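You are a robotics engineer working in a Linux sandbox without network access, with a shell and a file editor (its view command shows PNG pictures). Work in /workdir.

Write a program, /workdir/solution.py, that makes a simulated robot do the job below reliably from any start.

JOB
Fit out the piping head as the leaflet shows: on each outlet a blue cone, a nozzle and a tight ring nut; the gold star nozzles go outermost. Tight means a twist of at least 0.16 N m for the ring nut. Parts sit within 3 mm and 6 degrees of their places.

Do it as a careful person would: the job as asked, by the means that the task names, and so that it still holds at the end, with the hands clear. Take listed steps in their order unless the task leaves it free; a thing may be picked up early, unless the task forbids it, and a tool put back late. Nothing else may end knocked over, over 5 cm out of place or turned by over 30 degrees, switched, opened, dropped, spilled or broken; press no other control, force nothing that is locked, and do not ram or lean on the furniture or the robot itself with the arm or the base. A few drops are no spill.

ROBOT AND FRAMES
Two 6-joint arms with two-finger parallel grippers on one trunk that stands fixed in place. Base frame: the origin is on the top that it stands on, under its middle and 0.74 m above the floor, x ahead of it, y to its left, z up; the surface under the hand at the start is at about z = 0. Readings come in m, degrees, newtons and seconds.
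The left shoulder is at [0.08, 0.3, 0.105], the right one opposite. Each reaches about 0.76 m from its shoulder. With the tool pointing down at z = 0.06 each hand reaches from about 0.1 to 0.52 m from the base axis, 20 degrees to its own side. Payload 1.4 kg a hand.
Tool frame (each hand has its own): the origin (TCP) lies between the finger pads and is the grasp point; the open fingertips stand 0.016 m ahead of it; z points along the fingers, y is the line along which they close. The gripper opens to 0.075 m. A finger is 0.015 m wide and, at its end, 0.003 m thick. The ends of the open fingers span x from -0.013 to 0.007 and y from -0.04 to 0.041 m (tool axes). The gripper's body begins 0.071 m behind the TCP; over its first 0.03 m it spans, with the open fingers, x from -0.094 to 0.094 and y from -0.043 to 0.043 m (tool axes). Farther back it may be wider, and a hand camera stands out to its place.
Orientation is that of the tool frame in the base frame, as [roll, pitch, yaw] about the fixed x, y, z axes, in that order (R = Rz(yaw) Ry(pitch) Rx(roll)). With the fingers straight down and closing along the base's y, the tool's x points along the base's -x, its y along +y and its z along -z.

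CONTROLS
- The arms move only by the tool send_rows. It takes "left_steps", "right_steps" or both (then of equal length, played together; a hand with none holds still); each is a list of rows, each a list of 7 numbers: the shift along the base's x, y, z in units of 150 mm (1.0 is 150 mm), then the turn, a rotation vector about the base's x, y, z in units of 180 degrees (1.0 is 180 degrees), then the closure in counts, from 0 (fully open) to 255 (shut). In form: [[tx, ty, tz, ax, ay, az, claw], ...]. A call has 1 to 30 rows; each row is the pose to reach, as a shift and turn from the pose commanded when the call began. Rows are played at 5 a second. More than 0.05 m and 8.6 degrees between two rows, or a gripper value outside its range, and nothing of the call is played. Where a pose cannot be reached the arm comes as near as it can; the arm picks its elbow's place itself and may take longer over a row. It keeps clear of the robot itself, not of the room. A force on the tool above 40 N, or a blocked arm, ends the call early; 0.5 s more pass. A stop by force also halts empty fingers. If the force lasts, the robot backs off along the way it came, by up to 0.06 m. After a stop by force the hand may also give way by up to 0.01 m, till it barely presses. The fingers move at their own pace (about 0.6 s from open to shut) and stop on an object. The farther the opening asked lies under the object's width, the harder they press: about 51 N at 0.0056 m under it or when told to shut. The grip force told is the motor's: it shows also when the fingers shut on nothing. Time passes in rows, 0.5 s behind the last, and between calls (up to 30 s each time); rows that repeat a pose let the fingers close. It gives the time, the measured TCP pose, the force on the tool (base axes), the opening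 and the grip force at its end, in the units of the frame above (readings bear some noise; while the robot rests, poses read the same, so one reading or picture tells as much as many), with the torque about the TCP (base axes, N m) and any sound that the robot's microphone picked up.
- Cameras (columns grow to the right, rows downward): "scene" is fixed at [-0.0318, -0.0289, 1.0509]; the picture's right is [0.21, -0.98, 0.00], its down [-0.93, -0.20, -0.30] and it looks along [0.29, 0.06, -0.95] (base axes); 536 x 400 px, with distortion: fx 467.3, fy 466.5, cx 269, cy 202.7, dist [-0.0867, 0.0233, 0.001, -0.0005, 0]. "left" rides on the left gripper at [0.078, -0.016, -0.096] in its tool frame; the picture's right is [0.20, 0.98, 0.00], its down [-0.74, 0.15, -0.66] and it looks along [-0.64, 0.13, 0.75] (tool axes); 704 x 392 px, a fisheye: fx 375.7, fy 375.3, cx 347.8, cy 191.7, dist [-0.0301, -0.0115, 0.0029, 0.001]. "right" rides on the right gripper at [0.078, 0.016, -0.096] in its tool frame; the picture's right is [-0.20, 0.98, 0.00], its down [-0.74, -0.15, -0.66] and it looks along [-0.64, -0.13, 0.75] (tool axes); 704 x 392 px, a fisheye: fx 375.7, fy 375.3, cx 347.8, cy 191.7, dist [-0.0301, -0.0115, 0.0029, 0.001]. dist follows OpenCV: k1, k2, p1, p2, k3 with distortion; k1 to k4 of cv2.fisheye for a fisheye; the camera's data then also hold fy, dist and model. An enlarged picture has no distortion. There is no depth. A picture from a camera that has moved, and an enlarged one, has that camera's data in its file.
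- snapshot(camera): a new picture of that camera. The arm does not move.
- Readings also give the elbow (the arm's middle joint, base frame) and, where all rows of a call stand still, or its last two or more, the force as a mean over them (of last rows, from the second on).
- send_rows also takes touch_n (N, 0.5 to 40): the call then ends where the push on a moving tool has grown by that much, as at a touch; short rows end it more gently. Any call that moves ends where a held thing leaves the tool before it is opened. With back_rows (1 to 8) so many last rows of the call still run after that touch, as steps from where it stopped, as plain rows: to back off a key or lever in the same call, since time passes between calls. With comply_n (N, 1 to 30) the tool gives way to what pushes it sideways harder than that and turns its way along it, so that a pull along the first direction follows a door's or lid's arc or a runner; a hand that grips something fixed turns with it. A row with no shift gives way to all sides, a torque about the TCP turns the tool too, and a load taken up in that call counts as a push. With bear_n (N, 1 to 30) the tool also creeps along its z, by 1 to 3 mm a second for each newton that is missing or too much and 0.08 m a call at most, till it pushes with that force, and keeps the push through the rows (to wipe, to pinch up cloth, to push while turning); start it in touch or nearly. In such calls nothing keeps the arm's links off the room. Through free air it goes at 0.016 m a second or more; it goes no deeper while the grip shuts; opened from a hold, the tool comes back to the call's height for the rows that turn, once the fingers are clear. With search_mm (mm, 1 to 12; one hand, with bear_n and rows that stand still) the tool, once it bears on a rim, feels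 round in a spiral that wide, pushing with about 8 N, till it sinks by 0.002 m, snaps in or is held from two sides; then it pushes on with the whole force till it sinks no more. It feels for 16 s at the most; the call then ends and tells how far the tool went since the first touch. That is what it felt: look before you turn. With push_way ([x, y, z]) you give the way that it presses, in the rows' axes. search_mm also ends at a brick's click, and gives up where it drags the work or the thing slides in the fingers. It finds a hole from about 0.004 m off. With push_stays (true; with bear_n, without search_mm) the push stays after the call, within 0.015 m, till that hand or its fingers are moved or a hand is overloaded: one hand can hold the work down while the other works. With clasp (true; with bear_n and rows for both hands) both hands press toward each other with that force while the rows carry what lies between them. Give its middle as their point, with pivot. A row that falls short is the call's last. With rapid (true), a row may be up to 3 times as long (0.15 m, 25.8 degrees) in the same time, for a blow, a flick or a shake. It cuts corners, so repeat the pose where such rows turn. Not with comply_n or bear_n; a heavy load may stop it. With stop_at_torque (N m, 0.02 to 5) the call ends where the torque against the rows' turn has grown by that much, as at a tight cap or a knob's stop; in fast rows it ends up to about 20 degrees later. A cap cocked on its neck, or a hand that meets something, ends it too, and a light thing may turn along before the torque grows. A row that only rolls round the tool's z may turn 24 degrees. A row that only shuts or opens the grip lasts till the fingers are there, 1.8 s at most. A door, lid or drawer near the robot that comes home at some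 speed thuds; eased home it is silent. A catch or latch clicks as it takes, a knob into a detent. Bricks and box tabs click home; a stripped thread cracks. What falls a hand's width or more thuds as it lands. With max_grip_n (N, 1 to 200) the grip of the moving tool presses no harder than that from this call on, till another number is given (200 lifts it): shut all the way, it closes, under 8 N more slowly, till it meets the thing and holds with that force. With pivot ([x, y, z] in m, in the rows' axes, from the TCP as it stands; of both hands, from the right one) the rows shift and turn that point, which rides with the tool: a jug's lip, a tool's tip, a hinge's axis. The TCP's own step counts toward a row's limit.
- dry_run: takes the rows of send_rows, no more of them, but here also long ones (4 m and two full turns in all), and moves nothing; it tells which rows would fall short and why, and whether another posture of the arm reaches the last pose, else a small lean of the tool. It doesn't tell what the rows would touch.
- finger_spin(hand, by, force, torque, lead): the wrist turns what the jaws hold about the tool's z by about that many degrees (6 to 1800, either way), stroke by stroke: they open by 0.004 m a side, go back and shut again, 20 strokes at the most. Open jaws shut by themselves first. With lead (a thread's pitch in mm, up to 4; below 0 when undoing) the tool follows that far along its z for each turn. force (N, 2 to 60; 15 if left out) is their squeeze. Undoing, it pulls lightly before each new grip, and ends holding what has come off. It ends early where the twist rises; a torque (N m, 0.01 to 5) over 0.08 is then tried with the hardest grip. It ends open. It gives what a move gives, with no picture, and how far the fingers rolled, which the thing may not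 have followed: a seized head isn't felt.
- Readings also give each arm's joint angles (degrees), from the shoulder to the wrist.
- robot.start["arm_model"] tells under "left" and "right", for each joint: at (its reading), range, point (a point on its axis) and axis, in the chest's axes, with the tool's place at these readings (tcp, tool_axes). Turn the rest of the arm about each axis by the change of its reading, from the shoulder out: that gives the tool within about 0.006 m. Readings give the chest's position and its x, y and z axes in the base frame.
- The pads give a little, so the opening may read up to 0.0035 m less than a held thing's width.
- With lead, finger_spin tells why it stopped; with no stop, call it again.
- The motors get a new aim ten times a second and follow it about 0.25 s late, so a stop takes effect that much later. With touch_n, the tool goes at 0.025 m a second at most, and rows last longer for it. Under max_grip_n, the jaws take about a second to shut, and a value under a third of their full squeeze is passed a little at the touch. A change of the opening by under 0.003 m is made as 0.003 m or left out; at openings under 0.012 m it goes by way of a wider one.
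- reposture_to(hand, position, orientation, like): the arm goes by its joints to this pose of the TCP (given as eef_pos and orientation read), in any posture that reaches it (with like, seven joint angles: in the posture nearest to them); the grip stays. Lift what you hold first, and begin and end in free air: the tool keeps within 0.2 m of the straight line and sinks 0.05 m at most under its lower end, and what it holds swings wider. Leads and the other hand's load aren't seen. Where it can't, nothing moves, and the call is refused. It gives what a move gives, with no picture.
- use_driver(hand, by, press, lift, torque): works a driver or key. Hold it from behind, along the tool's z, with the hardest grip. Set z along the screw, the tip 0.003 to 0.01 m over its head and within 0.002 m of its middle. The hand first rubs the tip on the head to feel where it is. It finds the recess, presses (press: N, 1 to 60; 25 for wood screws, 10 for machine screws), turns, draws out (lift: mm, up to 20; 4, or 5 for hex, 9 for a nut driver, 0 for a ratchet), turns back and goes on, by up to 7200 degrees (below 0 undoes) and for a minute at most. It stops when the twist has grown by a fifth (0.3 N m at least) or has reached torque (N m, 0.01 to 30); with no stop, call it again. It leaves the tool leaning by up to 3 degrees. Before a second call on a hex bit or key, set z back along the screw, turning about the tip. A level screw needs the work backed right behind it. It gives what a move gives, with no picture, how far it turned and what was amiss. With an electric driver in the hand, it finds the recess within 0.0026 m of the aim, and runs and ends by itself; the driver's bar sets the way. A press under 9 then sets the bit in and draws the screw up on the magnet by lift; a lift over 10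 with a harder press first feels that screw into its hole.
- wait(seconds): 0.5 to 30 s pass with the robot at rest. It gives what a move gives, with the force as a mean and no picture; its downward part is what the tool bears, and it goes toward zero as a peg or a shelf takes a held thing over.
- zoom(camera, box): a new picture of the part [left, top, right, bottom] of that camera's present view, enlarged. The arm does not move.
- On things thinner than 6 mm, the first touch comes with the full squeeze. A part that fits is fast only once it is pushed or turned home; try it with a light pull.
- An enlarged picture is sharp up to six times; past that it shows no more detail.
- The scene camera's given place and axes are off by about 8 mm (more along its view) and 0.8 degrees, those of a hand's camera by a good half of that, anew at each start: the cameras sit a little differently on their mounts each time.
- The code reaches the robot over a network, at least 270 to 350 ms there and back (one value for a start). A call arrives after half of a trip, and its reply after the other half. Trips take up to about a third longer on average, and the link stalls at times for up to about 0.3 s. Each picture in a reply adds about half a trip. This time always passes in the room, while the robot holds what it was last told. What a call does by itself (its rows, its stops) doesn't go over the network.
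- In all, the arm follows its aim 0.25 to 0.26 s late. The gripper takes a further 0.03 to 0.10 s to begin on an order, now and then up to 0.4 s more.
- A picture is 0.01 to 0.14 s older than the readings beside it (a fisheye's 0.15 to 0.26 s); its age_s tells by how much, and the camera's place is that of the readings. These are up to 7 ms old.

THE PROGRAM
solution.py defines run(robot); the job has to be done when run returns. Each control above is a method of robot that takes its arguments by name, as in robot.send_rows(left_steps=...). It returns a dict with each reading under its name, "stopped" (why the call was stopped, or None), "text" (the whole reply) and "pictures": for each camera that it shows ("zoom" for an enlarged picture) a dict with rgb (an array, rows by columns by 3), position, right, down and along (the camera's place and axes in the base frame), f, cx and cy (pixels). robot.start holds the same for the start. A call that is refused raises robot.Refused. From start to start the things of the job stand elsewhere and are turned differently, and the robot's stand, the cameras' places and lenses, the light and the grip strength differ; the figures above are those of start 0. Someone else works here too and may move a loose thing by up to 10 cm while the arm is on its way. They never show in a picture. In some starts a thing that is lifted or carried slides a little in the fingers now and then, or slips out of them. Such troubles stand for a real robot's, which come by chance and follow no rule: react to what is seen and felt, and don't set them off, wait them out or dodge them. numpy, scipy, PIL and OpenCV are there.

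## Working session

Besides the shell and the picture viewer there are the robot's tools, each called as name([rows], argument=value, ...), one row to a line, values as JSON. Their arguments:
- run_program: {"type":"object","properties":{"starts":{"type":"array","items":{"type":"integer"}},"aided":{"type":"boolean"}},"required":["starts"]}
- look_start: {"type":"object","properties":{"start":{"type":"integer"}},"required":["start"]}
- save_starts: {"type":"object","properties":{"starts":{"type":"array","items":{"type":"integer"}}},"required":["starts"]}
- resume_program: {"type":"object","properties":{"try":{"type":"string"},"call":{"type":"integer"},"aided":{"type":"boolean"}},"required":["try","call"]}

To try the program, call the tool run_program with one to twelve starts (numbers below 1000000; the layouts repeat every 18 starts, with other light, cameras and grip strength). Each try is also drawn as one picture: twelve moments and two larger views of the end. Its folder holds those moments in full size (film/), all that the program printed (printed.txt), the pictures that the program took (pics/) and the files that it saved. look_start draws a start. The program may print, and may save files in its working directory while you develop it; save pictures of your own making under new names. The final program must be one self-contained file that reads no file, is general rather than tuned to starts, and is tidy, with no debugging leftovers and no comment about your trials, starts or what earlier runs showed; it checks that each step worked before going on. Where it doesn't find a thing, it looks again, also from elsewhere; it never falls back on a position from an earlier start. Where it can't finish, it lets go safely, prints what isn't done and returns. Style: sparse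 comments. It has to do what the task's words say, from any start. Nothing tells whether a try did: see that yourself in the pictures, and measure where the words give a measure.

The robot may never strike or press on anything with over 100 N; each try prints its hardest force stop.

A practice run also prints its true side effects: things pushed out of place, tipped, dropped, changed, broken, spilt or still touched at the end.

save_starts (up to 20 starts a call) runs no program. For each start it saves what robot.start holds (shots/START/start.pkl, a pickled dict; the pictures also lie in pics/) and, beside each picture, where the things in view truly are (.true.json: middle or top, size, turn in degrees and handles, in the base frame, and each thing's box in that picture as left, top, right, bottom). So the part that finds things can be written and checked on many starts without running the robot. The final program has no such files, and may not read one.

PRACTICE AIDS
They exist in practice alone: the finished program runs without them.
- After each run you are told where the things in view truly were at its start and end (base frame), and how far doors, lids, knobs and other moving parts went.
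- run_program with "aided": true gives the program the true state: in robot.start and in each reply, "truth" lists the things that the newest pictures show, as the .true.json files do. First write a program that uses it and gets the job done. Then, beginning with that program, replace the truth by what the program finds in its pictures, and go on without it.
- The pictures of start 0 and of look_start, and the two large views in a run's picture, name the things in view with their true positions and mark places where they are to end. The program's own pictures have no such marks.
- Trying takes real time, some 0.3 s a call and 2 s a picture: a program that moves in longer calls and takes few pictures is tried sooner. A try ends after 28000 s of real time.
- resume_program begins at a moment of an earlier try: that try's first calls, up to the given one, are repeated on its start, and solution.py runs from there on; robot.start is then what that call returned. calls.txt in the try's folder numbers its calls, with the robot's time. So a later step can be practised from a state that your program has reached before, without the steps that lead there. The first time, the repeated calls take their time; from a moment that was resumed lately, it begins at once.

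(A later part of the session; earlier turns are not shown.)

```bash
cd /workdir && cat src/a_geom.py src/b_vision.py
```

```text
"""Fits cones, nozzles and ring nuts to the piping head, guided by the hand cameras."""
import cv2
import numpy as np
from scipy.spatial.transform import Rotation

MM = 1e-3
DEG = np.pi / 180
UP = np.array([0.0, 0.0, 1.0])
norm = np.linalg.norm


# ---------------------------------------------------------------- geometry

def unit(v):
    v = np.asarray(v, float)
    return v / (norm(v, axis=-1, keepdims=True) + 1e-12)


def cross(a, b):
    a, b = np.asarray(a), np.asarray(b)
    return a[..., [1, 2, 0]] * b[..., [2, 0, 1]] - a[..., [2, 0, 1]] * b[..., [1, 2, 0]]


def turn(vector):
    return cv2.Rodrigues(np.asarray(vector, float))[0]


def turn_of(R):
    return Rotation.from_matrix(R).as_rotvec()


def angle(a, b):
    return float(np.arctan2(norm(cross(a, b)), np.dot(a, b)))


def swing(a, b):
    """The shortest turn that takes direction a to direction b."""
    return turn(unit(cross(a, b)) * angle(a, b))


def across(axis):
    u = unit(cross(axis, [1.0, 0, 0] if abs(axis[0]) < 0.8 else [0, 1.0, 0]))
    return u, cross(axis, u)


def pose(R, p):
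    T = np.eye(4)
    T[:3, :3], T[:3, 3] = R, p
    return T


def inverse(T):
    return pose(T[:3, :3].T, -T[:3, :3].T @ T[:3, 3])


def carry(T, points):
    return points @ T[:3, :3].T + T[:3, 3]


def shifted(T, by):
    return pose(T[:3, :3], T[:3, 3] + by)


class Place:
    """Where a turned part is: the middle of its foot and the direction of its axis."""

    def __init__(self, foot, axis=UP):
        self.foot, self.axis = np.array(foot, float), unit(axis)

    def at(self, height):
        return self.foot + height * self.axis

    def moved(self, T):
        return Place(carry(T, self.foot), T[:3, :3] @ self.axis)

    def split(self, point):
        """A point's sideways offset from the axis, and its height along it."""
        height = float((point - self.foot) @ self.axis)
        return point - self.at(height), height


class Shape:
    """A turned part: its section as (radius, height, shows as an edge) in mm."""

    def __init__(self, section, limbs):
        table = np.array(section, float)
        self.r, self.z = table[:, 0] * MM, table[:, 1] * MM
        self.rims = np.flatnonzero(table[:, 2])
        self.limbs = limbs
        self.height, self.radius = self.z.max(), self.r.max()
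        self.middle = (self.z.max() + self.z.min()) / 2

    def hides(self, place, eye, points):
        """Which of the points this part covers, seen from the eye."""
        B = np.array([*across(place.axis), place.axis])
        P, D = (points - place.foot) @ B.T, unit(eye - points) @ B.T
        hidden = np.zeros(len(P), bool)
        with np.errstate(all="ignore"):
            for r0, z0, r1, z1 in zip(self.r, self.z, self.r[1:], self.z[1:]):
                if abs(z1 - z0) < 1e-7:
                    t = (z0 - P[:, 2]) / D[:, 2]
                    r = np.hypot(P[:, 0] + t * D[:, 0], P[:, 1] + t * D[:, 1])
                    hidden |= (t > 0.2 * MM) & (r > min(r0, r1)) & (r < max(r0, r1))
                    continue
                k = (r1 - r0) / (z1 - z0)
                r = r0 + k * (P[:, 2] - z0)
                a = D[:, 0] ** 2 + D[:, 1] ** 2 - (k * D[:, 2]) ** 2
                b = P[:, 0] * D[:, 0] + P[:, 1] * D[:, 1] - r * k * D[:, 2]
                root = np.sqrt(b * b - a * (P[:, 0] ** 2 + P[:, 1] ** 2 - r * r))
                for t in ((-b + root) / a, (-b - root) / a):
                    z = P[:, 2] + t * D[:, 2]
                    hidden |= (t > 0.2 * MM) & (z > min(z0, z1)) & (z < max(z0, z1))
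        return hidden

    def edges(self, place, eye, spacing):
        """Points on the visible rims and outlines, and their tangents."""
        side, eye_z = place.split(eye)
        u = unit(side) if norm(side) > 1e-6 else across(place.axis)[0]
        v = cross(place.axis, u)
        points, tangents = [], []
        for i in self.rims:
            t = np.linspace(0, 2 * np.pi, max(8, int(2 * np.pi * self.r[i] / spacing)), endpoint=False)[:, None]
            points.append(place.at(self.z[i]) + self.r[i] * (np.cos(t) * u + np.sin(t) * v))
            tangents.append(np.cos(t) * v - np.sin(t) * u)
        for i in self.limbs:
            dr, dz = self.r[i + 1] - self.r[i], self.z[i + 1] - self.z[i]
            c = (self.r[i] + dr / dz * (eye_z - self.z[i])) / max(norm(side), 1e-6)
            if abs(c) < 0.98:
                n = max(1, int(0.7 * abs(dz) / spacing))
                s = (np.arange(n)[:, None] + 0.5) / n
                for sign in (1, -1):
                    out = c * u + sign * np.sqrt(1 - c * c) * v
                    points.append(place.foot + (self.z[i] + s * dz) * place.axis + (self.r[i] + s * dr) * out)
                    tangents.append(np.tile(unit(dz * place.axis + dr * out), (n, 1)))
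        points, tangents = np.vstack(points), np.vstack(tangents)
        seen = ~self.hides(place, eye, points)
        return points[seen], tangents[seen]

    def rest_height(self, tilt):
        """How high the middle stands over the ground at this tilt."""
        return -np.min((self.z - self.middle) * np.cos(tilt) - self.r * np.sin(tilt))


SHAPES = {
    "cone": Shape([(6.75, 0, 1), (7.8, 0, 1), (9, 2, 0), (9, 10, 0), (15, 10, 1), (15, 13, 1), (11.6, 13, 1),
                   (9, 29, 1), (6.75, 29, 1), (6.75, 0, 0)], [1, 2, 4, 6]),
    "plain": Shape([(12.4, 0, 1), (15, 0, 1), (15, 1.5, 1), (13.05, 1.5, 1), (6, 45, 1), (5.3, 45, 1),
                    (12.4, 0, 0)], [3]),
    "star": Shape([(12.4, 0, 1), (15, 0, 1), (15, 1.5, 1), (13.05, 1.5, 1), (8.53, 33, 1), (7.3, 45, 0),
                   (0, 45, 0), (12.4, 0, 0)], [3]),
    "nut": Shape([(17.5, 0, 1), (21.8, 0, 1), (21.8, 14, 0), (22, 14, 1), (21, 18, 1), (13.76, 18, 1),
                  (13.76, 15.2, 1), (17.5, 15.2, 0), (17.5, 0, 0)], [1]),
    "outlet": Shape([(16.8, -13, 1), (16.8, -2, 0), (16, -1.9, 0), (16, 0, 1), (10.42, 0, 1), (10.42, -13, 0)], [0]),
    "holder": Shape([(13.5, 0, 1), (13.5, 10.5, 1), (10, 10.5, 1), (10, 0, 0)], [0]),
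}
REST_TILTS = {"cone": (110, 55, 180), "plain": (101,), "star": (100,), "nut": (180, 25, 90)}
# The height of each part's foot over its outlet's top, once it is home.
SEAT = {"cone": -10 * MM, "plain": 3 * MM, "star": 3 * MM, "nut": -10.7 * MM}
BOARD_TOP = 12 * MM
OUTLET_GAP = 70 * MM
TIP = 16 * MM


# ---------------------------------------------------------------- vision

class Fingers:
    """The jaws, as something that covers a part of the hand camera's view."""

    def __init__(self, tool, opening):
        self.to_tool = inverse(tool)
        half = opening / 2 / MM
        self.solids = [np.array([(1, 0, 0, 7), (0, 0, 1, 17), (0, -s, 0, 0.3 - half), (-1, 0, 0.97, 23),
                                 (0, s, 0.27, half + 9)]) for s in (1, -1)]
        self.solids.append(np.array([(1, 0, 0, 8), (0, 0, 1, -66.0)]))

    def hide(self, eye, points):
        P, E = carry(self.to_tool, points) / MM, carry(self.to_tool, eye) / MM
        hidden = np.zeros(len(P), bool)
        for faces in self.solids:
            rate = (E - P) @ faces[:, :3].T + 1e-9
            t = (faces[:, 3] - P @ faces[:, :3].T) / rate
            hidden |= np.where(rate < 0, t, 0).max(1, initial=0) < np.where(rate > 0, t, 1).min(1, initial=1)
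        return hidden


class View:
    """A picture with its lens and the best known pose of its camera."""

    def __init__(self, picture, T, fingers=None, source=None):
        self.rgb = np.asarray(picture["rgb"])
        self.focal = np.array([picture["f"], picture.get("fy", picture["f"])], float)
        self.centre = np.array([picture["cx"], picture["cy"]], float)
        self.model, self.dist = picture.get("model"), np.array(picture.get("dist", ()), float)
        self.size = np.array(self.rgb.shape[1::-1])
        self.T, self.fingers, self.source = T, fingers, source
        self.levels = {}

    @property
    def eye(self):
        return self.T[:3, 3]

    def project(self, points):
        X = (np.atleast_2d(points) - self.eye) @ self.T[:3, :3]
        k = self.dist
        if self.model == "fisheye":
            r = np.hypot(X[:, 0], X[:, 1]) + 1e-12
            t = np.arctan2(r, X[:, 2])
            flat = X[:, :2] * (t * np.polyval([*k[::-1], 1], t * t) / r)[:, None]
        else:
            flat = X[:, :2] / np.maximum(X[:, 2:], 1e-3)
            if self.model == "radial":
                r2 = (flat ** 2).sum(1, keepdims=True)
                flat = flat * (1 + k[0] * r2 + k[1] * r2 ** 2 + 2 * flat @ k[[3, 2], None]) + r2 * k[[3, 2]]
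        return flat * self.focal + self.centre

    def rays(self, pixels):
        flat = (np.atleast_2d(pixels) - self.centre) / self.focal
        if self.model == "fisheye":
            flat = cv2.fisheye.undistortPoints(flat[None], np.eye(3), self.dist)[0]
        elif self.model == "radial":
            flat = cv2.undistortPoints(flat[:, None], np.eye(3), self.dist)[:, 0]
        return unit(np.c_[flat, np.ones(len(flat))]) @ self.T[:3, :3].T

    def onto(self, pixels, height):
        """Where the pixels' rays meet a level plane."""
        rays = self.rays(pixels)
        return self.eye + rays * (height - self.eye[2]) / np.minimum(rays[:, 2:], -1e-3)

    def scale(self, point):
        return self.focal[0] / norm(point - self.eye)

    def shows(self, points, border=3):
        pixels = self.project(points)
        seen = ((pixels >= border) & (pixels < self.size - border)).all(1)
        if self.fingers:
            seen &= ~self.fingers.hide(self.eye, np.atleast_2d(points))
        return seen

    def level(self, shrink):
        """The picture made smaller, and its edge directions as doubled angles."""
        if shrink not in self.levels:
            image = self.rgb.astype(np.float32)
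            if shrink > 1:
                image = cv2.resize(image, None, fx=1 / shrink, fy=1 / shrink, interpolation=cv2.INTER_AREA)
            soft = cv2.GaussianBlur(np.log(image + 25), (0, 0), 0.9)
            gx, gy = cv2.Sobel(soft, -1, 1, 0) / 8, cv2.Sobel(soft, -1, 0, 1) / 8
            xx, yy, xy = (np.einsum("ijk,ijk->ij", a, b) for a, b in ((gx, gx), (gy, gy), (gx, gy)))
            field = np.dstack([xx - yy, 2 * xy]) / (xx + yy + 0.035 ** 2)[..., None]
            self.levels[shrink] = cv2.GaussianBlur(image, (0, 0), 0.6), field
        return self.levels[shrink]

    def outline(self, shape, place, covers, spacing):
        """The part's visible edge points, their pixels and normals, and the share that is in view."""
        points, tangents = shape.edges(place, self.eye, spacing)
        seen = self.shows(points)
        for other, where in covers:
            seen &= ~other.hides(where, self.eye, points)
        points, tangents = points[seen], tangents[seen]
        pixels = self.project(points)
        along = unit(self.project(points + 1e-4 * tangents) - pixels)
        return points, pixels, along[:, ::-1] * [-1, 1], seen.mean()

    def colour(self, points):
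        points = points[self.shows(points)]
        if not len(points):
            return np.full(3, np.nan)
        u, v = np.round(self.project(points)).astype(int).T
        return np.median(self.rgb[v, u], axis=0) + 1.0


class Fit:
    """A part's place as measured in one view."""

    def __init__(self, view, kind, place, quality, share):
        self.view, self.kind, self.quality, self.share = view, kind, quality, share
        self.local = place.moved(inverse(view.T))

    @property
    def place(self):
        return self.local.moved(self.view.T)

    @property
    def middle(self):
        return self.place.at(SHAPES[self.kind].middle)

    @property
    def pixels(self):
        return SHAPES[self.kind].radius * self.view.scale(self.middle)


def match(view, shape, guess, reach, depth, covers=()):
    """Slides and scales the part's outline over the picture; gives the best score and place."""
    middle = guess.at(shape.middle)
    scale = view.scale(middle)
    shrink = max(1, int(round(scale * 0.9 * MM)))
    _, pixels, normals, _ = view.outline(shape, guess, covers, 3 * MM)
    if len(pixels) < 12:
        return -1.0, guess
    field = view.level(shrink)[1]
    centre = view.project(middle)[0]
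    origin = np.round((centre + 0.5) / shrink - 0.5)
    span = int(reach * scale / shrink) + 1
    half = int(np.abs(pixels - centre).max() * (1 + depth) / shrink) + span + 3
    patch = cv2.warpAffine(field, np.c_[np.eye(2), half - origin], (2 * half + 1,) * 2, flags=cv2.INTER_NEAREST)
    windows = np.lib.stride_tricks.sliding_window_view(patch, (2 * span + 1,) * 2, axis=(0, 1))
    doubled = np.c_[normals[:, 0] ** 2 - normals[:, 1] ** 2, 2 * normals.prod(1)].astype(np.float32)
    best = (-1.0, guess)
    steps = int(round(depth / 0.04))
    for size in 1 + 0.04 * np.arange(-steps, steps + 1):
        u, v = np.round((pixels - centre) * size / shrink + half - span).astype(int).T
        score = np.tensordot(doubled, windows[v, u], 2) / len(u)
        if score.max() > best[0]:
            row, column = np.unravel_index(score.argmax(), score.shape)
            ray = view.rays((origin + [column - span, row - span] + 0.5) * shrink - 0.5)[0]
            found = view.eye + ray * norm(middle - view.eye) / size
            best = (float(score.max()), Place(guess.foot + found - middle, guess.axis))
    return best


def edge_peaks(image, pixels, normals, span, keep=4):
    """The strongest edges along each normal: their offsets, and strengths from 0 to 1."""
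    steps = np.arange(-span - 2, span + 3)
    lanes = [pixels[:, None] + side * normals[:, None, ::-1] * [-1, 1] + steps[:, None] * normals[:, None]
             for side in (-1.2, 0, 1.2)]
    a, b, c = (cv2.remap(image, lane.astype(np.float32), None, cv2.INTER_CUBIC, borderMode=cv2.BORDER_REPLICATE)
               for lane in lanes)
    profile = (a + b + c) / 3
    slope = norm(profile[:, 2:] - profile[:, :-2], axis=2) / 2
    before, here, after = slope[:, :-2], slope[:, 1:-1], slope[:, 2:]
    sideways = norm(c - a, axis=2)[:, 2:-2] / 2.4
    floor = 1.2 + profile.mean(2)[:, 2:-2] / 60
    strength = here ** 2 / (here ** 2 + floor ** 2 + 4 * sideways ** 2) * ((here >= before) & (here > after))
    offset = steps[2:-2] + np.clip(0.5 * (before - after) / (before - 2 * here + after - 1e-6), -0.5, 0.5)
    top = np.argsort(-strength, axis=1)[:, :keep]
    return np.take_along_axis(offset, top, 1), np.take_along_axis(strength, top, 1)


def refine(view, kind, place, covers=(), lean=6 * DEG):
    """Pulls the part's outline onto the picture's edges, from many starts at once."""
    shape = SHAPES[kind]
    rng = np.random.default_rng(0)
    first_axis = place.axis
    for starts, reach, spacing, coarse in ((32, 3.0, 2.0, 0.3), (16, 1.2, 1.2, 0.12), (1, 0.4, 0.7, 0.05)):
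        middle = place.at(shape.middle)
        shrink = max(1, int(view.scale(middle) * coarse * MM))
        per_mm = view.scale(middle) * MM / shrink
        points, pixels, normals, share = view.outline(shape, place, covers, max(spacing, 1.5 / per_mm) * MM)
        if len(points) < 15:
            return None
        span = max(2, int(reach * per_mm))
        offsets, strengths = edge_peaks(view.level(shrink)[0], (pixels + 0.5) / shrink - 0.5, normals, span)

        # One unit of each of the five moves shifts the outline by about a millimetre.
        sight = middle - view.eye
        shifts = np.array([*across(unit(sight)), sight / shape.radius]) * MM
        turns = np.array(across(place.axis)) * 4 * DEG
        moves = [*shifts, *(cross(t, points - middle) for t in turns)]
        J = np.array([((view.project(points + 0.01 * m) - pixels) * normals).sum(1) for m in moves]).T * 100 / shrink
        stiffness = np.diag([0.01, 0.01, 0.05] + [2 * (4 * DEG / lean) ** 2] * 2)
        rest = np.r_[0, 0, 0, turns @ cross(place.axis, first_axis) / (4 * DEG) ** 2]
        x = rng.normal(0, reach / 3.5, (starts, 5)) * (np.arange(starts) > 0)[:, None]
        outer = (J[:, :, None] * J[:, None]).reshape(-1, 25)
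        for sigma in np.geomspace(max(0.7, reach * per_mm / 4), 0.6, 10):
            miss = offsets - (x @ J.T)[..., None]
            weights = strengths * np.exp(-0.5 * (miss / sigma) ** 2)
            support = weights.max(2)
            weights /= weights.sum(2, keepdims=True) + 0.25
            H = (weights.sum(2) @ outer).reshape(-1, 5, 5) + stiffness
            x = x + np.linalg.solve(H, ((weights * miss).sum(2) @ J + (rest - x) @ stiffness)[..., None])[..., 0]
        best = np.argmax(support.sum(1) - ((x - rest) ** 2) @ np.diag(stiffness))
        axis = turn(x[best, 3:] @ turns) @ place.axis
        place = Place(middle + x[best, :3] @ shifts - shape.middle * axis, axis)
    return Fit(view, kind, place, float(support[0].mean()), share)


def appearance(fit):
    """The colours of the part's wall, of its bore's mouth and of what lies around it."""
    shape, place, view = SHAPES[fit.kind], fit.place, fit.view
    toward = unit(place.split(view.eye)[0])
    t = np.linspace(-1.2, 1.2, 9)[:, None]
    front = np.cos(t) * toward + np.sin(t) * cross(place.axis, toward)
    i = shape.limbs[-1]
    wall = np.vstack([place.at(np.interp(s, (0, 1), shape.z[i:i + 2])) + np.interp(s, (0, 1), shape.r[i:i + 2])
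                      * 0.93 * front for s in (0.3, 0.5, 0.7, 0.9)])
    t = np.linspace(0, 2 * np.pi, 24)[:, None]
    u, v = across(unit(fit.middle - view.eye))
    circle = np.cos(t) * u + np.sin(t) * v
    return (view.colour(wall), view.colour(place.at(shape.height) + 1.5 * MM * circle),
            view.colour(fit.middle + 32 * MM * circle))


def is_blue(rgb):
    return (rgb[..., 2] > 1.35 * rgb[..., 0] + 8) & (rgb[..., 2] > 1.08 * rgb[..., 1])


def is_gold(rgb):
    return (rgb[..., 2] * rgb[..., 0] < 0.62 * rgb[..., 1] ** 2) & (rgb[..., 0] > np.maximum(rgb[..., 1], 60))


def looks_right(fit):
    wall, mouth, around = appearance(fit)
    if fit.kind == "cone":
        return bool(is_blue(wall))
    if fit.kind == "star":
        return bool(is_gold(wall))
    black = wall.max() < 0.5 * around.max() and wall.max() < 1.9 * wall.min() + 10
    if fit.kind == "nut":
        return bool(black)
    hollow = fit.place.axis[2] < 0.5 or not mouth.max() > 0.7 * around.max()
    return bool(hollow and not is_blue(wall) and not is_gold(wall) and wall.max() > 0.3 * around.max())


def track(view, kind, guess, reach=8 * MM, depth=0.08, covers=(), lean=6 * DEG):
    """Measures a part that is known to be about there."""
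    score, place = match(view, SHAPES[kind], guess, reach, depth, covers)
    return refine(view, kind, place, covers, lean) if score > 0.1 else None


def search(view, kind, middle, axes, reach=10 * MM, depth=0.12):
    """Measures a part whose axis may be any of the given ones."""
    shape = SHAPES[kind]
    rough = [match(view, shape, Place(middle - shape.middle * a, a), reach, depth) for a in axes]
    rough.sort(key=lambda found: -found[0])
    fits = [refine(view, kind, place, lean=15 * DEG) for score, place in rough[:5] if score > 0.25]
    return max((f for f in fits if f and looks_right(f)), key=lambda f: f.quality, default=None)


def fallen_axes(kind):
    axes = []
    for tilt in np.radians(REST_TILTS[kind]):
        for t in np.linspace(0, 2 * np.pi, max(1, int(22 * np.sin(tilt))), endpoint=False):
            axes.append(np.array([np.sin(tilt) * np.cos(t), np.sin(tilt) * np.sin(t), np.cos(tilt)]))
    return axes


def on_bench(points):
    return (points[..., 0] > -0.05) & (points[..., 0] < 0.6) & (np.abs(points[..., 1]) < 0.7)


def blobs(view, mask, height, smallest, largest):
    """The middles of the mask's patches that have this area in square mm, at the given height."""
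    _, _, stats, centres = cv2.connectedComponentsWithStats(mask.astype(np.uint8))
    if len(stats) < 2:
        return []
    points = view.onto(centres[1:], height)
    areas = stats[1:, cv2.CC_STAT_AREA] * (norm(points - view.eye, axis=1) / view.focal[0] / MM) ** 2
    return points[(areas > smallest) & (areas < largest) & (stats[1:, cv2.CC_STAT_AREA] > 7) & on_bench(points)]


def detect(view, kinds=tuple(SHAPES)):
    """All parts that can be made out in a view."""
    rgb = cv2.GaussianBlur(view.rgb.astype(np.float32), (0, 0), 0.7)
    free = np.ones(rgb.shape[:2], bool)
    if view.fingers:
        grid = np.mgrid[2:view.size[1]:4, 2:view.size[0]:4]
        hidden = view.fingers.hide(view.eye, view.eye + 0.4 * view.rays(grid[::-1].reshape(2, -1).T))
        hidden = cv2.dilate(hidden.reshape(grid.shape[1:]).astype(np.uint8), np.ones((2, 2)))
        free = cv2.resize(hidden, tuple(view.size), interpolation=cv2.INTER_NEAREST) == 0
    value = rgb.max(2)
    blue = is_blue(rgb) & free
    bright = cv2.blur(cv2.morphologyEx(value, cv2.MORPH_CLOSE, np.ones((45, 45))), (15, 15))
    holes = (value < 0.5 * bright) & free & ~blue
    black = (value < 0.47 * np.percentile(value[free], 70)) & free & ~blue
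    seeds = {"cone": (blue, 22, 150, 1800, 0), "star": (is_gold(rgb) & free, 28, 120, 1800, 0),
             "nut": (black, 21, 500, 3800, 0), "plain": (holes, 57, 15, 160, 22.5),
             "outlet": (holes, 60, 60, 520, 6.5), "holder": (holes, 22, 60, 480, 5)}
    fits = []
    for kind in kinds:
        mask, height, smallest, largest, drop = seeds[kind]
        for point in blobs(view, mask, height * MM, smallest, largest):
            middle = point - drop * MM * UP
            if view.scale(middle) < 0.75 / MM:
                continue
            fit = search(view, kind, middle, [UP], reach=(4 if drop else 12) * MM)
            if not drop and (fit is None or fit.quality < 0.55):
                fallen = search(view, kind, middle, fallen_axes(kind))
                if fallen and (fit is None or fallen.quality > fit.quality + 0.05):
                    fit = fallen
            if fit and fit.quality > 0.3 and fit.share > 0.6:
                fits.append(fit)
    kept = []
    for fit in sorted(fits, key=lambda f: -f.quality):
        if all(norm(view.project(fit.middle) - view.project(k.middle)) > 0.8 * k.pixels for k in kept):
            kept.append(fit)
    return kept


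def fingertips(views):
    """The rays, in the camera's axes, to the tips of the open fingers."""
    view = views[0]
    value = np.max([v.rgb.max(2) for v in views], axis=0).astype(np.float32)
    tool = inverse(view.fingers.to_tool)
    rays = []
    for tip in FINGERTIPS:
        pixel, back = view.project(carry(tool, np.array([tip, tip - [5 * MM, 0, 20 * MM]])))
        patch = cv2.resize(cv2.getRectSubPix(value, (81, 81), tuple(pixel)), None, fx=3, fy=3)
        dark = patch < (np.percentile(patch, 2) + np.percentile(patch, 70)) / 2
        _, labels, stats, _ = cv2.connectedComponentsWithStats(dark.astype(np.uint8))
        finger = np.argwhere(labels == 1 + stats[1:, cv2.CC_STAT_AREA].argmax())[:, ::-1]
        ahead = finger @ unit(pixel - back)
        rays.append(view.rays(pixel + (finger[ahead > ahead.max() - 9].mean(0) - 121) / 3)[0] @ view.T[:3, :3])
    return np.array(rays)


FINGERTIPS = np.array([[3.5, -39, 15], [3.5, 39, 15]]) * MM
```

```bash
cd /workdir && cat src/c_arm.py
```

```text
# ---------------------------------------------------------------- arms

class Setback(Exception):
    """A step went wrong in a way that calls for a new look and another try."""


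class Slipped(Setback):
    """The held part has left the fingers."""


def about(axis, angles):
    R = np.zeros(np.shape(angles) + (3, 3))
    i, j = (axis + 1) % 3, (axis + 2) % 3
    R[..., axis, axis] = 1
    R[..., i, i] = R[..., j, j] = np.cos(angles)
    R[..., j, i], R[..., i, j] = np.sin(angles), -np.sin(angles)
    return R


def camera_pose(picture):
    U, _, V = np.linalg.svd(np.array([picture["right"], picture["down"], picture["along"]]).T)
    return pose(U @ V, picture["position"])


def hand_spheres(opening, camera_side):
    """The gripper as spheres (x, y, z, radius) in the tool frame."""
    spheres = [(x, y, -92, 21) for x in (-10, -46, -84) for y in (-28, 0, 28)]
    spheres += [(-44, 0, -125, 33), (-44, 0, -166, 42), (-85, 0, -115, 20), (86, 16 * camera_side, -106, 20),
                (55, 11 * camera_side, -118, 9), (25, 6 * camera_side, -122, 9)]
    for z, back, radius in ((14.5, -4.5, 1.7), (7, -12, 2.4), (-2, -20, 3.1), (-14, -31, 4.5), (-28, -43, 6.5),
                            (-44, -57, 9), (-63, -76, 12.5), (-80, -86, 14.5)):
        spheres += [(x, s * (opening / MM / 2 + radius), z, radius)
                    for x in np.linspace(6.5 - radius, back, 4) for s in (1, -1)]
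    return np.array(spheres) * MM


class Arm:
    """One arm. Its joints are: azimuth, shoulder, elbow, wrist pitch, wrist sway and roll."""

    WIDEST = 75 * MM
    # Expected errors of: joint zeros, joint gains, wrist sag, stand, camera place and camera axes.
    SPREAD = np.r_[np.array([1, 1.5, 2, 3, 2.5, 2.5] + [0.6] * 6 + [0.8]) * DEG, [2 * MM] * 3, [5 * MM] * 3,
                   [0.6 * DEG] * 3]

    def __init__(self, robot, side):
        self.robot, self.side, self.state = robot, side, robot.start
        model = robot.start["arm_model"][side]
        moving = [i for i, (low, high) in enumerate(model["range"]) if high > low]
        chest = np.array(robot.start["chest position"])
        points, axes = np.array(model["point"])[moving] + chest, np.array(model["axis"])[moving]
        tool = pose(np.array(model["tool_axes"]).T, model["tcp"] + chest)
        wrist = points[4] + axes[4] * ((points[5] - points[4]) @ axes[4])
        self.base = np.r_[points[0, :2], points[1, 2]]
        self.outward = np.sign(self.base[1])
        self.links = norm(np.diff([self.base, *points[1:4], wrist], axis=0), axis=1)
        self.wrist = carry(inverse(tool), wrist)
        self.home = self.solve(tool)
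        heading = about(2, self.home[0])
        own_axes = [UP, *[heading[:, 1]] * 3, (heading @ about(1, self.home[1:4].sum()))[:, 0], tool[:3, 2]]
        travel = (np.array(model["range"]) - np.array(model["at"])[:, None])[moving] * DEG
        self.limits = np.sort(self.home[:, None] + np.sign((axes * own_axes).sum(1))[:, None] * travel, axis=1).T
        self.mount = inverse(self.reading()) @ camera_pose(robot.start["pictures"][side])
        self.bias = np.zeros(len(self.SPREAD))
        self.friction = np.array([0.5, 1.15, 1.2, 1.5, 1.15, 0.95]) * DEG
        self.aim = self.q
        self.claw = 0
        self.load = None
        self.held = None

    def chain(self, q):
        """The tool's pose and the places of the joints, by the nominal model."""
        heading = about(2, q[..., 0])
        pitches = np.cumsum(q[..., 1:4], axis=-1)
        joints = [self.base + self.links[0] * heading[..., 0]]
        for i in range(3):
            R = heading @ about(1, pitches[..., i])
            joints.append(joints[-1] + self.links[i + 1] * R[..., 2])
        R = R @ about(0, q[..., 4]) @ about(2, q[..., 5])
        T = np.zeros(R.shape[:-2] + (4, 4))
        T[..., :3, :3], T[..., :3, 3], T[..., 3, 3] = R, joints[-1] - R @ self.wrist, 1
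        return T, np.stack(joints, axis=-2)

    def solve(self, T):
        wrist = T[..., :3, 3] + T[..., :3, :3] @ self.wrist - self.base
        azimuth = np.arctan2(wrist[..., 1], wrist[..., 0])
        R = about(2, -azimuth) @ T[..., :3, :3]
        pitch = (np.arctan2(R[..., 0, 2], R[..., 2, 2]) + 1) % (2 * np.pi) - 1
        offset, upper, fore, last = self.links
        out = np.hypot(wrist[..., 0], wrist[..., 1]) - offset - last * np.sin(pitch)
        up = wrist[..., 2] - last * np.cos(pitch)
        with np.errstate(invalid="ignore"):
            elbow = np.arccos((out ** 2 + up ** 2 - upper ** 2 - fore ** 2) / (2 * upper * fore))
        shoulder = np.arctan2(out, up) - np.arctan2(fore * np.sin(elbow), upper + fore * np.cos(elbow))
        return np.stack([azimuth, shoulder, elbow, pitch - shoulder - elbow, -np.arcsin(np.clip(R[..., 1, 2], -1, 1)),
                         np.arctan2(R[..., 1, 0], R[..., 1, 1])], axis=-1)

    def joint_errors(self, q, bias):
        errors = bias[:6] + bias[6:12] * (q - self.home * [0, 1, 1, 1, 0, 0])
        errors[..., 3] += bias[12] * np.sin(q[..., 1:4].sum(-1))
        return errors

    def tool(self, q=None, bias=None):
        """The tool's true pose at these joint readings, as far as it is known."""
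        q, bias = self.q if q is None else q, self.bias if bias is None else bias
        return pose(np.eye(3), bias[13:16]) @ self.chain(q + self.joint_errors(q, bias))[0]

    def camera_mount(self, bias):
        return pose(turn(bias[19:22]) @ self.mount[:3, :3], self.mount[:3, 3] + bias[16:19])

    def align_camera(self, tips):
        """Puts the camera where its rays to the fingertips meet them."""
        rays = tips @ self.mount[:3, :3].T
        off_ray = np.eye(3) - rays[:, :, None] * rays[:, None]
        eye = np.linalg.solve(off_ray.sum(0), np.einsum("nij,nj->i", off_ray, FINGERTIPS))
        self.bias[16:19] = eye - self.mount[:3, 3]

    def camera(self, q, bias=None):
        bias = self.bias if bias is None else bias
        return self.tool(q, bias) @ self.camera_mount(bias)

    def joints_for(self, T):
        """The joint readings at which the tool truly has this pose; NaN where it is out of reach."""
        true = self.solve(pose(np.eye(3), -self.bias[13:16]) @ T)
        q = true
        for _ in range(3):
            q = true - self.joint_errors(q, self.bias)
        return q

    def slack(self, q):
        """The angle left to the nearest joint limit or to a stretched elbow."""
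        room = np.minimum(q - self.limits[0], self.limits[1] - q).min(-1)
        return np.nan_to_num(np.minimum(room, (q[..., 2] - 8 * DEG) / 2), nan=-1.0)

    def spheres(self, opening):
        return hand_spheres(opening, np.sign(self.mount[1, 3]))

    def reading(self):
        R = Rotation.from_euler("xyz", self.state[self.side + "_orientation"], degrees=True).as_matrix()
        return pose(R, self.state[self.side + "_eef_pos"])

    @property
    def q(self):
        return self.solve(self.reading())

    @property
    def opening(self):
        return self.state[self.side + "_grip_width"]

    def rows(self, path):
        start = self.chain(self.aim)[0]
        return [[*map(float, (T[:3, 3] - start[:3, 3]) / 0.15),
                 *map(float, turn_of(T[:3, :3] @ start[:3, :3].T) / np.pi), self.claw]
                for T in self.chain(np.array(path))[0]]

    def line(self, start, end, pace=1.0):
        """A straight joint path, cut into rows."""
        T = self.chain(np.linspace(start, end, 9))[0]
        shift = norm(np.diff(T[:, :3, 3], axis=0), axis=1).max() / 0.04
        twist = norm(turn_of(T[1:, :3, :3] @ T[:-1, :3, :3].transpose(0, 2, 1)), axis=1).max() / (7.5 * DEG)
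        return list(np.linspace(start, end, int(8 * max(shift, twist) / pace) + 2)[1:])

    def allowed(self, path):
        """Whether the robot itself would go through these postures."""
        reply = self.robot.dry_run(**{self.side + "_steps": self.rows(path)})
        if "short" in reply["text"]: dbg("dry", reply["text"])  #dbg
        return "would fall short" not in reply["text"]

    def play(self, path, **options):
        path = np.clip(path, self.limits[0] + 0.3 * DEG, self.limits[1] - 0.3 * DEG)
        for first in range(0, len(path), 30):
            rows = path[first:first + 30]
            self.state = self.robot.send_rows(**{self.side + "_steps": self.rows(rows)}, **options)
            self.aim = rows[-1]
            trace(self)  #dbg
            slipped = self.load is not None and (self.opening < 6 * MM or "left the" in str(self.state["stopped"]))
            if self.state["stopped"] or np.abs(self.aim - self.q)[:5].max() > 8 * DEG:
                self.aim = self.q
                if not slipped:
                    raise Setback(f"the {self.side} arm was held up: {self.state['stopped']}")
            if slipped:
                raise Slipped(f"the {self.load.kind} slipped from the {self.side} hand")

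    def wiggle(self, strength=1.4, waves=6, drift=0):
        """A fading wiggle of the aim, which frees the joints from their friction."""
        sizes = np.repeat(np.linspace(strength, 0.75, waves) * (-1) ** np.arange(waves), 2)
        centres = np.linspace(self.aim, self.aim + drift, len(sizes))
        self.play([*(centres + sizes[:, None] * self.friction * [1, 1, -1, 1, 1, 1]), centres[-1]], rapid=True)

    def follow(self, postures, pace=1.0, settle=True):
        path = [self.aim]
        for q in postures:
            path += self.line(path[-1], q, pace)
        self.play(path[1:])
        if settle:
            self.wiggle()
            self.aim = self.aim + 0.6 * (self.q - self.aim)

    def nudge(self, goal, **options):
        """One move toward a posture, with the aim set ahead by each joint's friction."""
        q = self.q
        way = np.sign(goal - q)
        lead = np.clip(way * (self.aim - q), 0.75 * self.friction, 1.7 * self.friction)
        aim = np.where(np.abs(goal - q) > 0.08 * DEG, goal + way * lead, q + 0.7 * (self.aim - q))
        steps = self.line(q, goal, 0.2)
        self.play([step + aim - goal for step in steps], rapid=True, **options)

    def servo(self, T, within=0.7 * MM, tries=6, point=(0, 0, TIP)):
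        """Brings the tool to a nearby pose; gives the distance that is left at the given tool point."""
        goal = self.joints_for(T)
        if self.slack(goal) < 0:
            raise Setback(f"the {self.side} arm cannot reach there")
        point = np.array(point, float)
        for _ in range(tries):
            self.nudge(goal)
            miss = norm(carry(self.tool(), point) - carry(T, point))
            if miss < within and np.abs(goal - self.q).max() < 1.2 * DEG:
                break
        dbg("  servo", _ + 1, (carry(self.tool(), point) - carry(T, point)) / MM, (self.q - goal) / DEG)  #dbg
        return miss

    def glide(self, T, step=15 * MM, within=0.7 * MM, tries=6, point=(0, 0, TIP)):
        """Goes to a pose along a straight line, with corrections on the way."""
        way = T[:3, 3] - self.tool()[:3, 3]
        count = int(norm(way) / step) + 1
        for left in range(count - 1, 0, -1):
            self.servo(shifted(T, -way * left / count), max(within, 2 * MM), min(tries, 2), point)
        return self.servo(T, within, tries, point)

    def open(self, width=WIDEST):
        self.load = self.held = None
        self.claw = int(round(255 * (1 - min(width / self.WIDEST, 1))))
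        self.play([self.aim])

    def shut(self, force):
        self.claw = 255
        self.play([self.aim] * 8, max_grip_n=force)

    def view(self, picture=None, q=None):
        """What a picture of this hand shows; with no picture, what one would show from a posture."""
        if picture is None:
            picture = self.robot.start["pictures"][self.side]
        else:
            q = self.solve(camera_pose(picture) @ inverse(self.mount))
        return View(picture, self.camera(q), Fingers(self.tool(q), self.opening), (self, q))

    def snapshot(self):
        return self.view(self.robot.snapshot(camera=self.side)["pictures"][self.side])

    def close_up(self, points, margin):
        wide = self.view(q=self.q)
        return self.view(enlarge(self.robot, self.side, wide, np.atleast_2d(points), margin))


def enlarge(robot, camera, wide, points, margin):
    pixels = wide.project(points)
    half = np.ptp(pixels, axis=0).max() / 2 + margin * wide.scale(points.mean(0))
    half = min(max(half, 45), wide.size.min() / 2 - 1)
    centre = np.clip((pixels.min(0) + pixels.max(0)) / 2, half, wide.size - half)
    return robot.zoom(camera=camera, box=[int(v) for v in (*(centre - half), *(centre + half))])["pictures"]["zoom"]
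```

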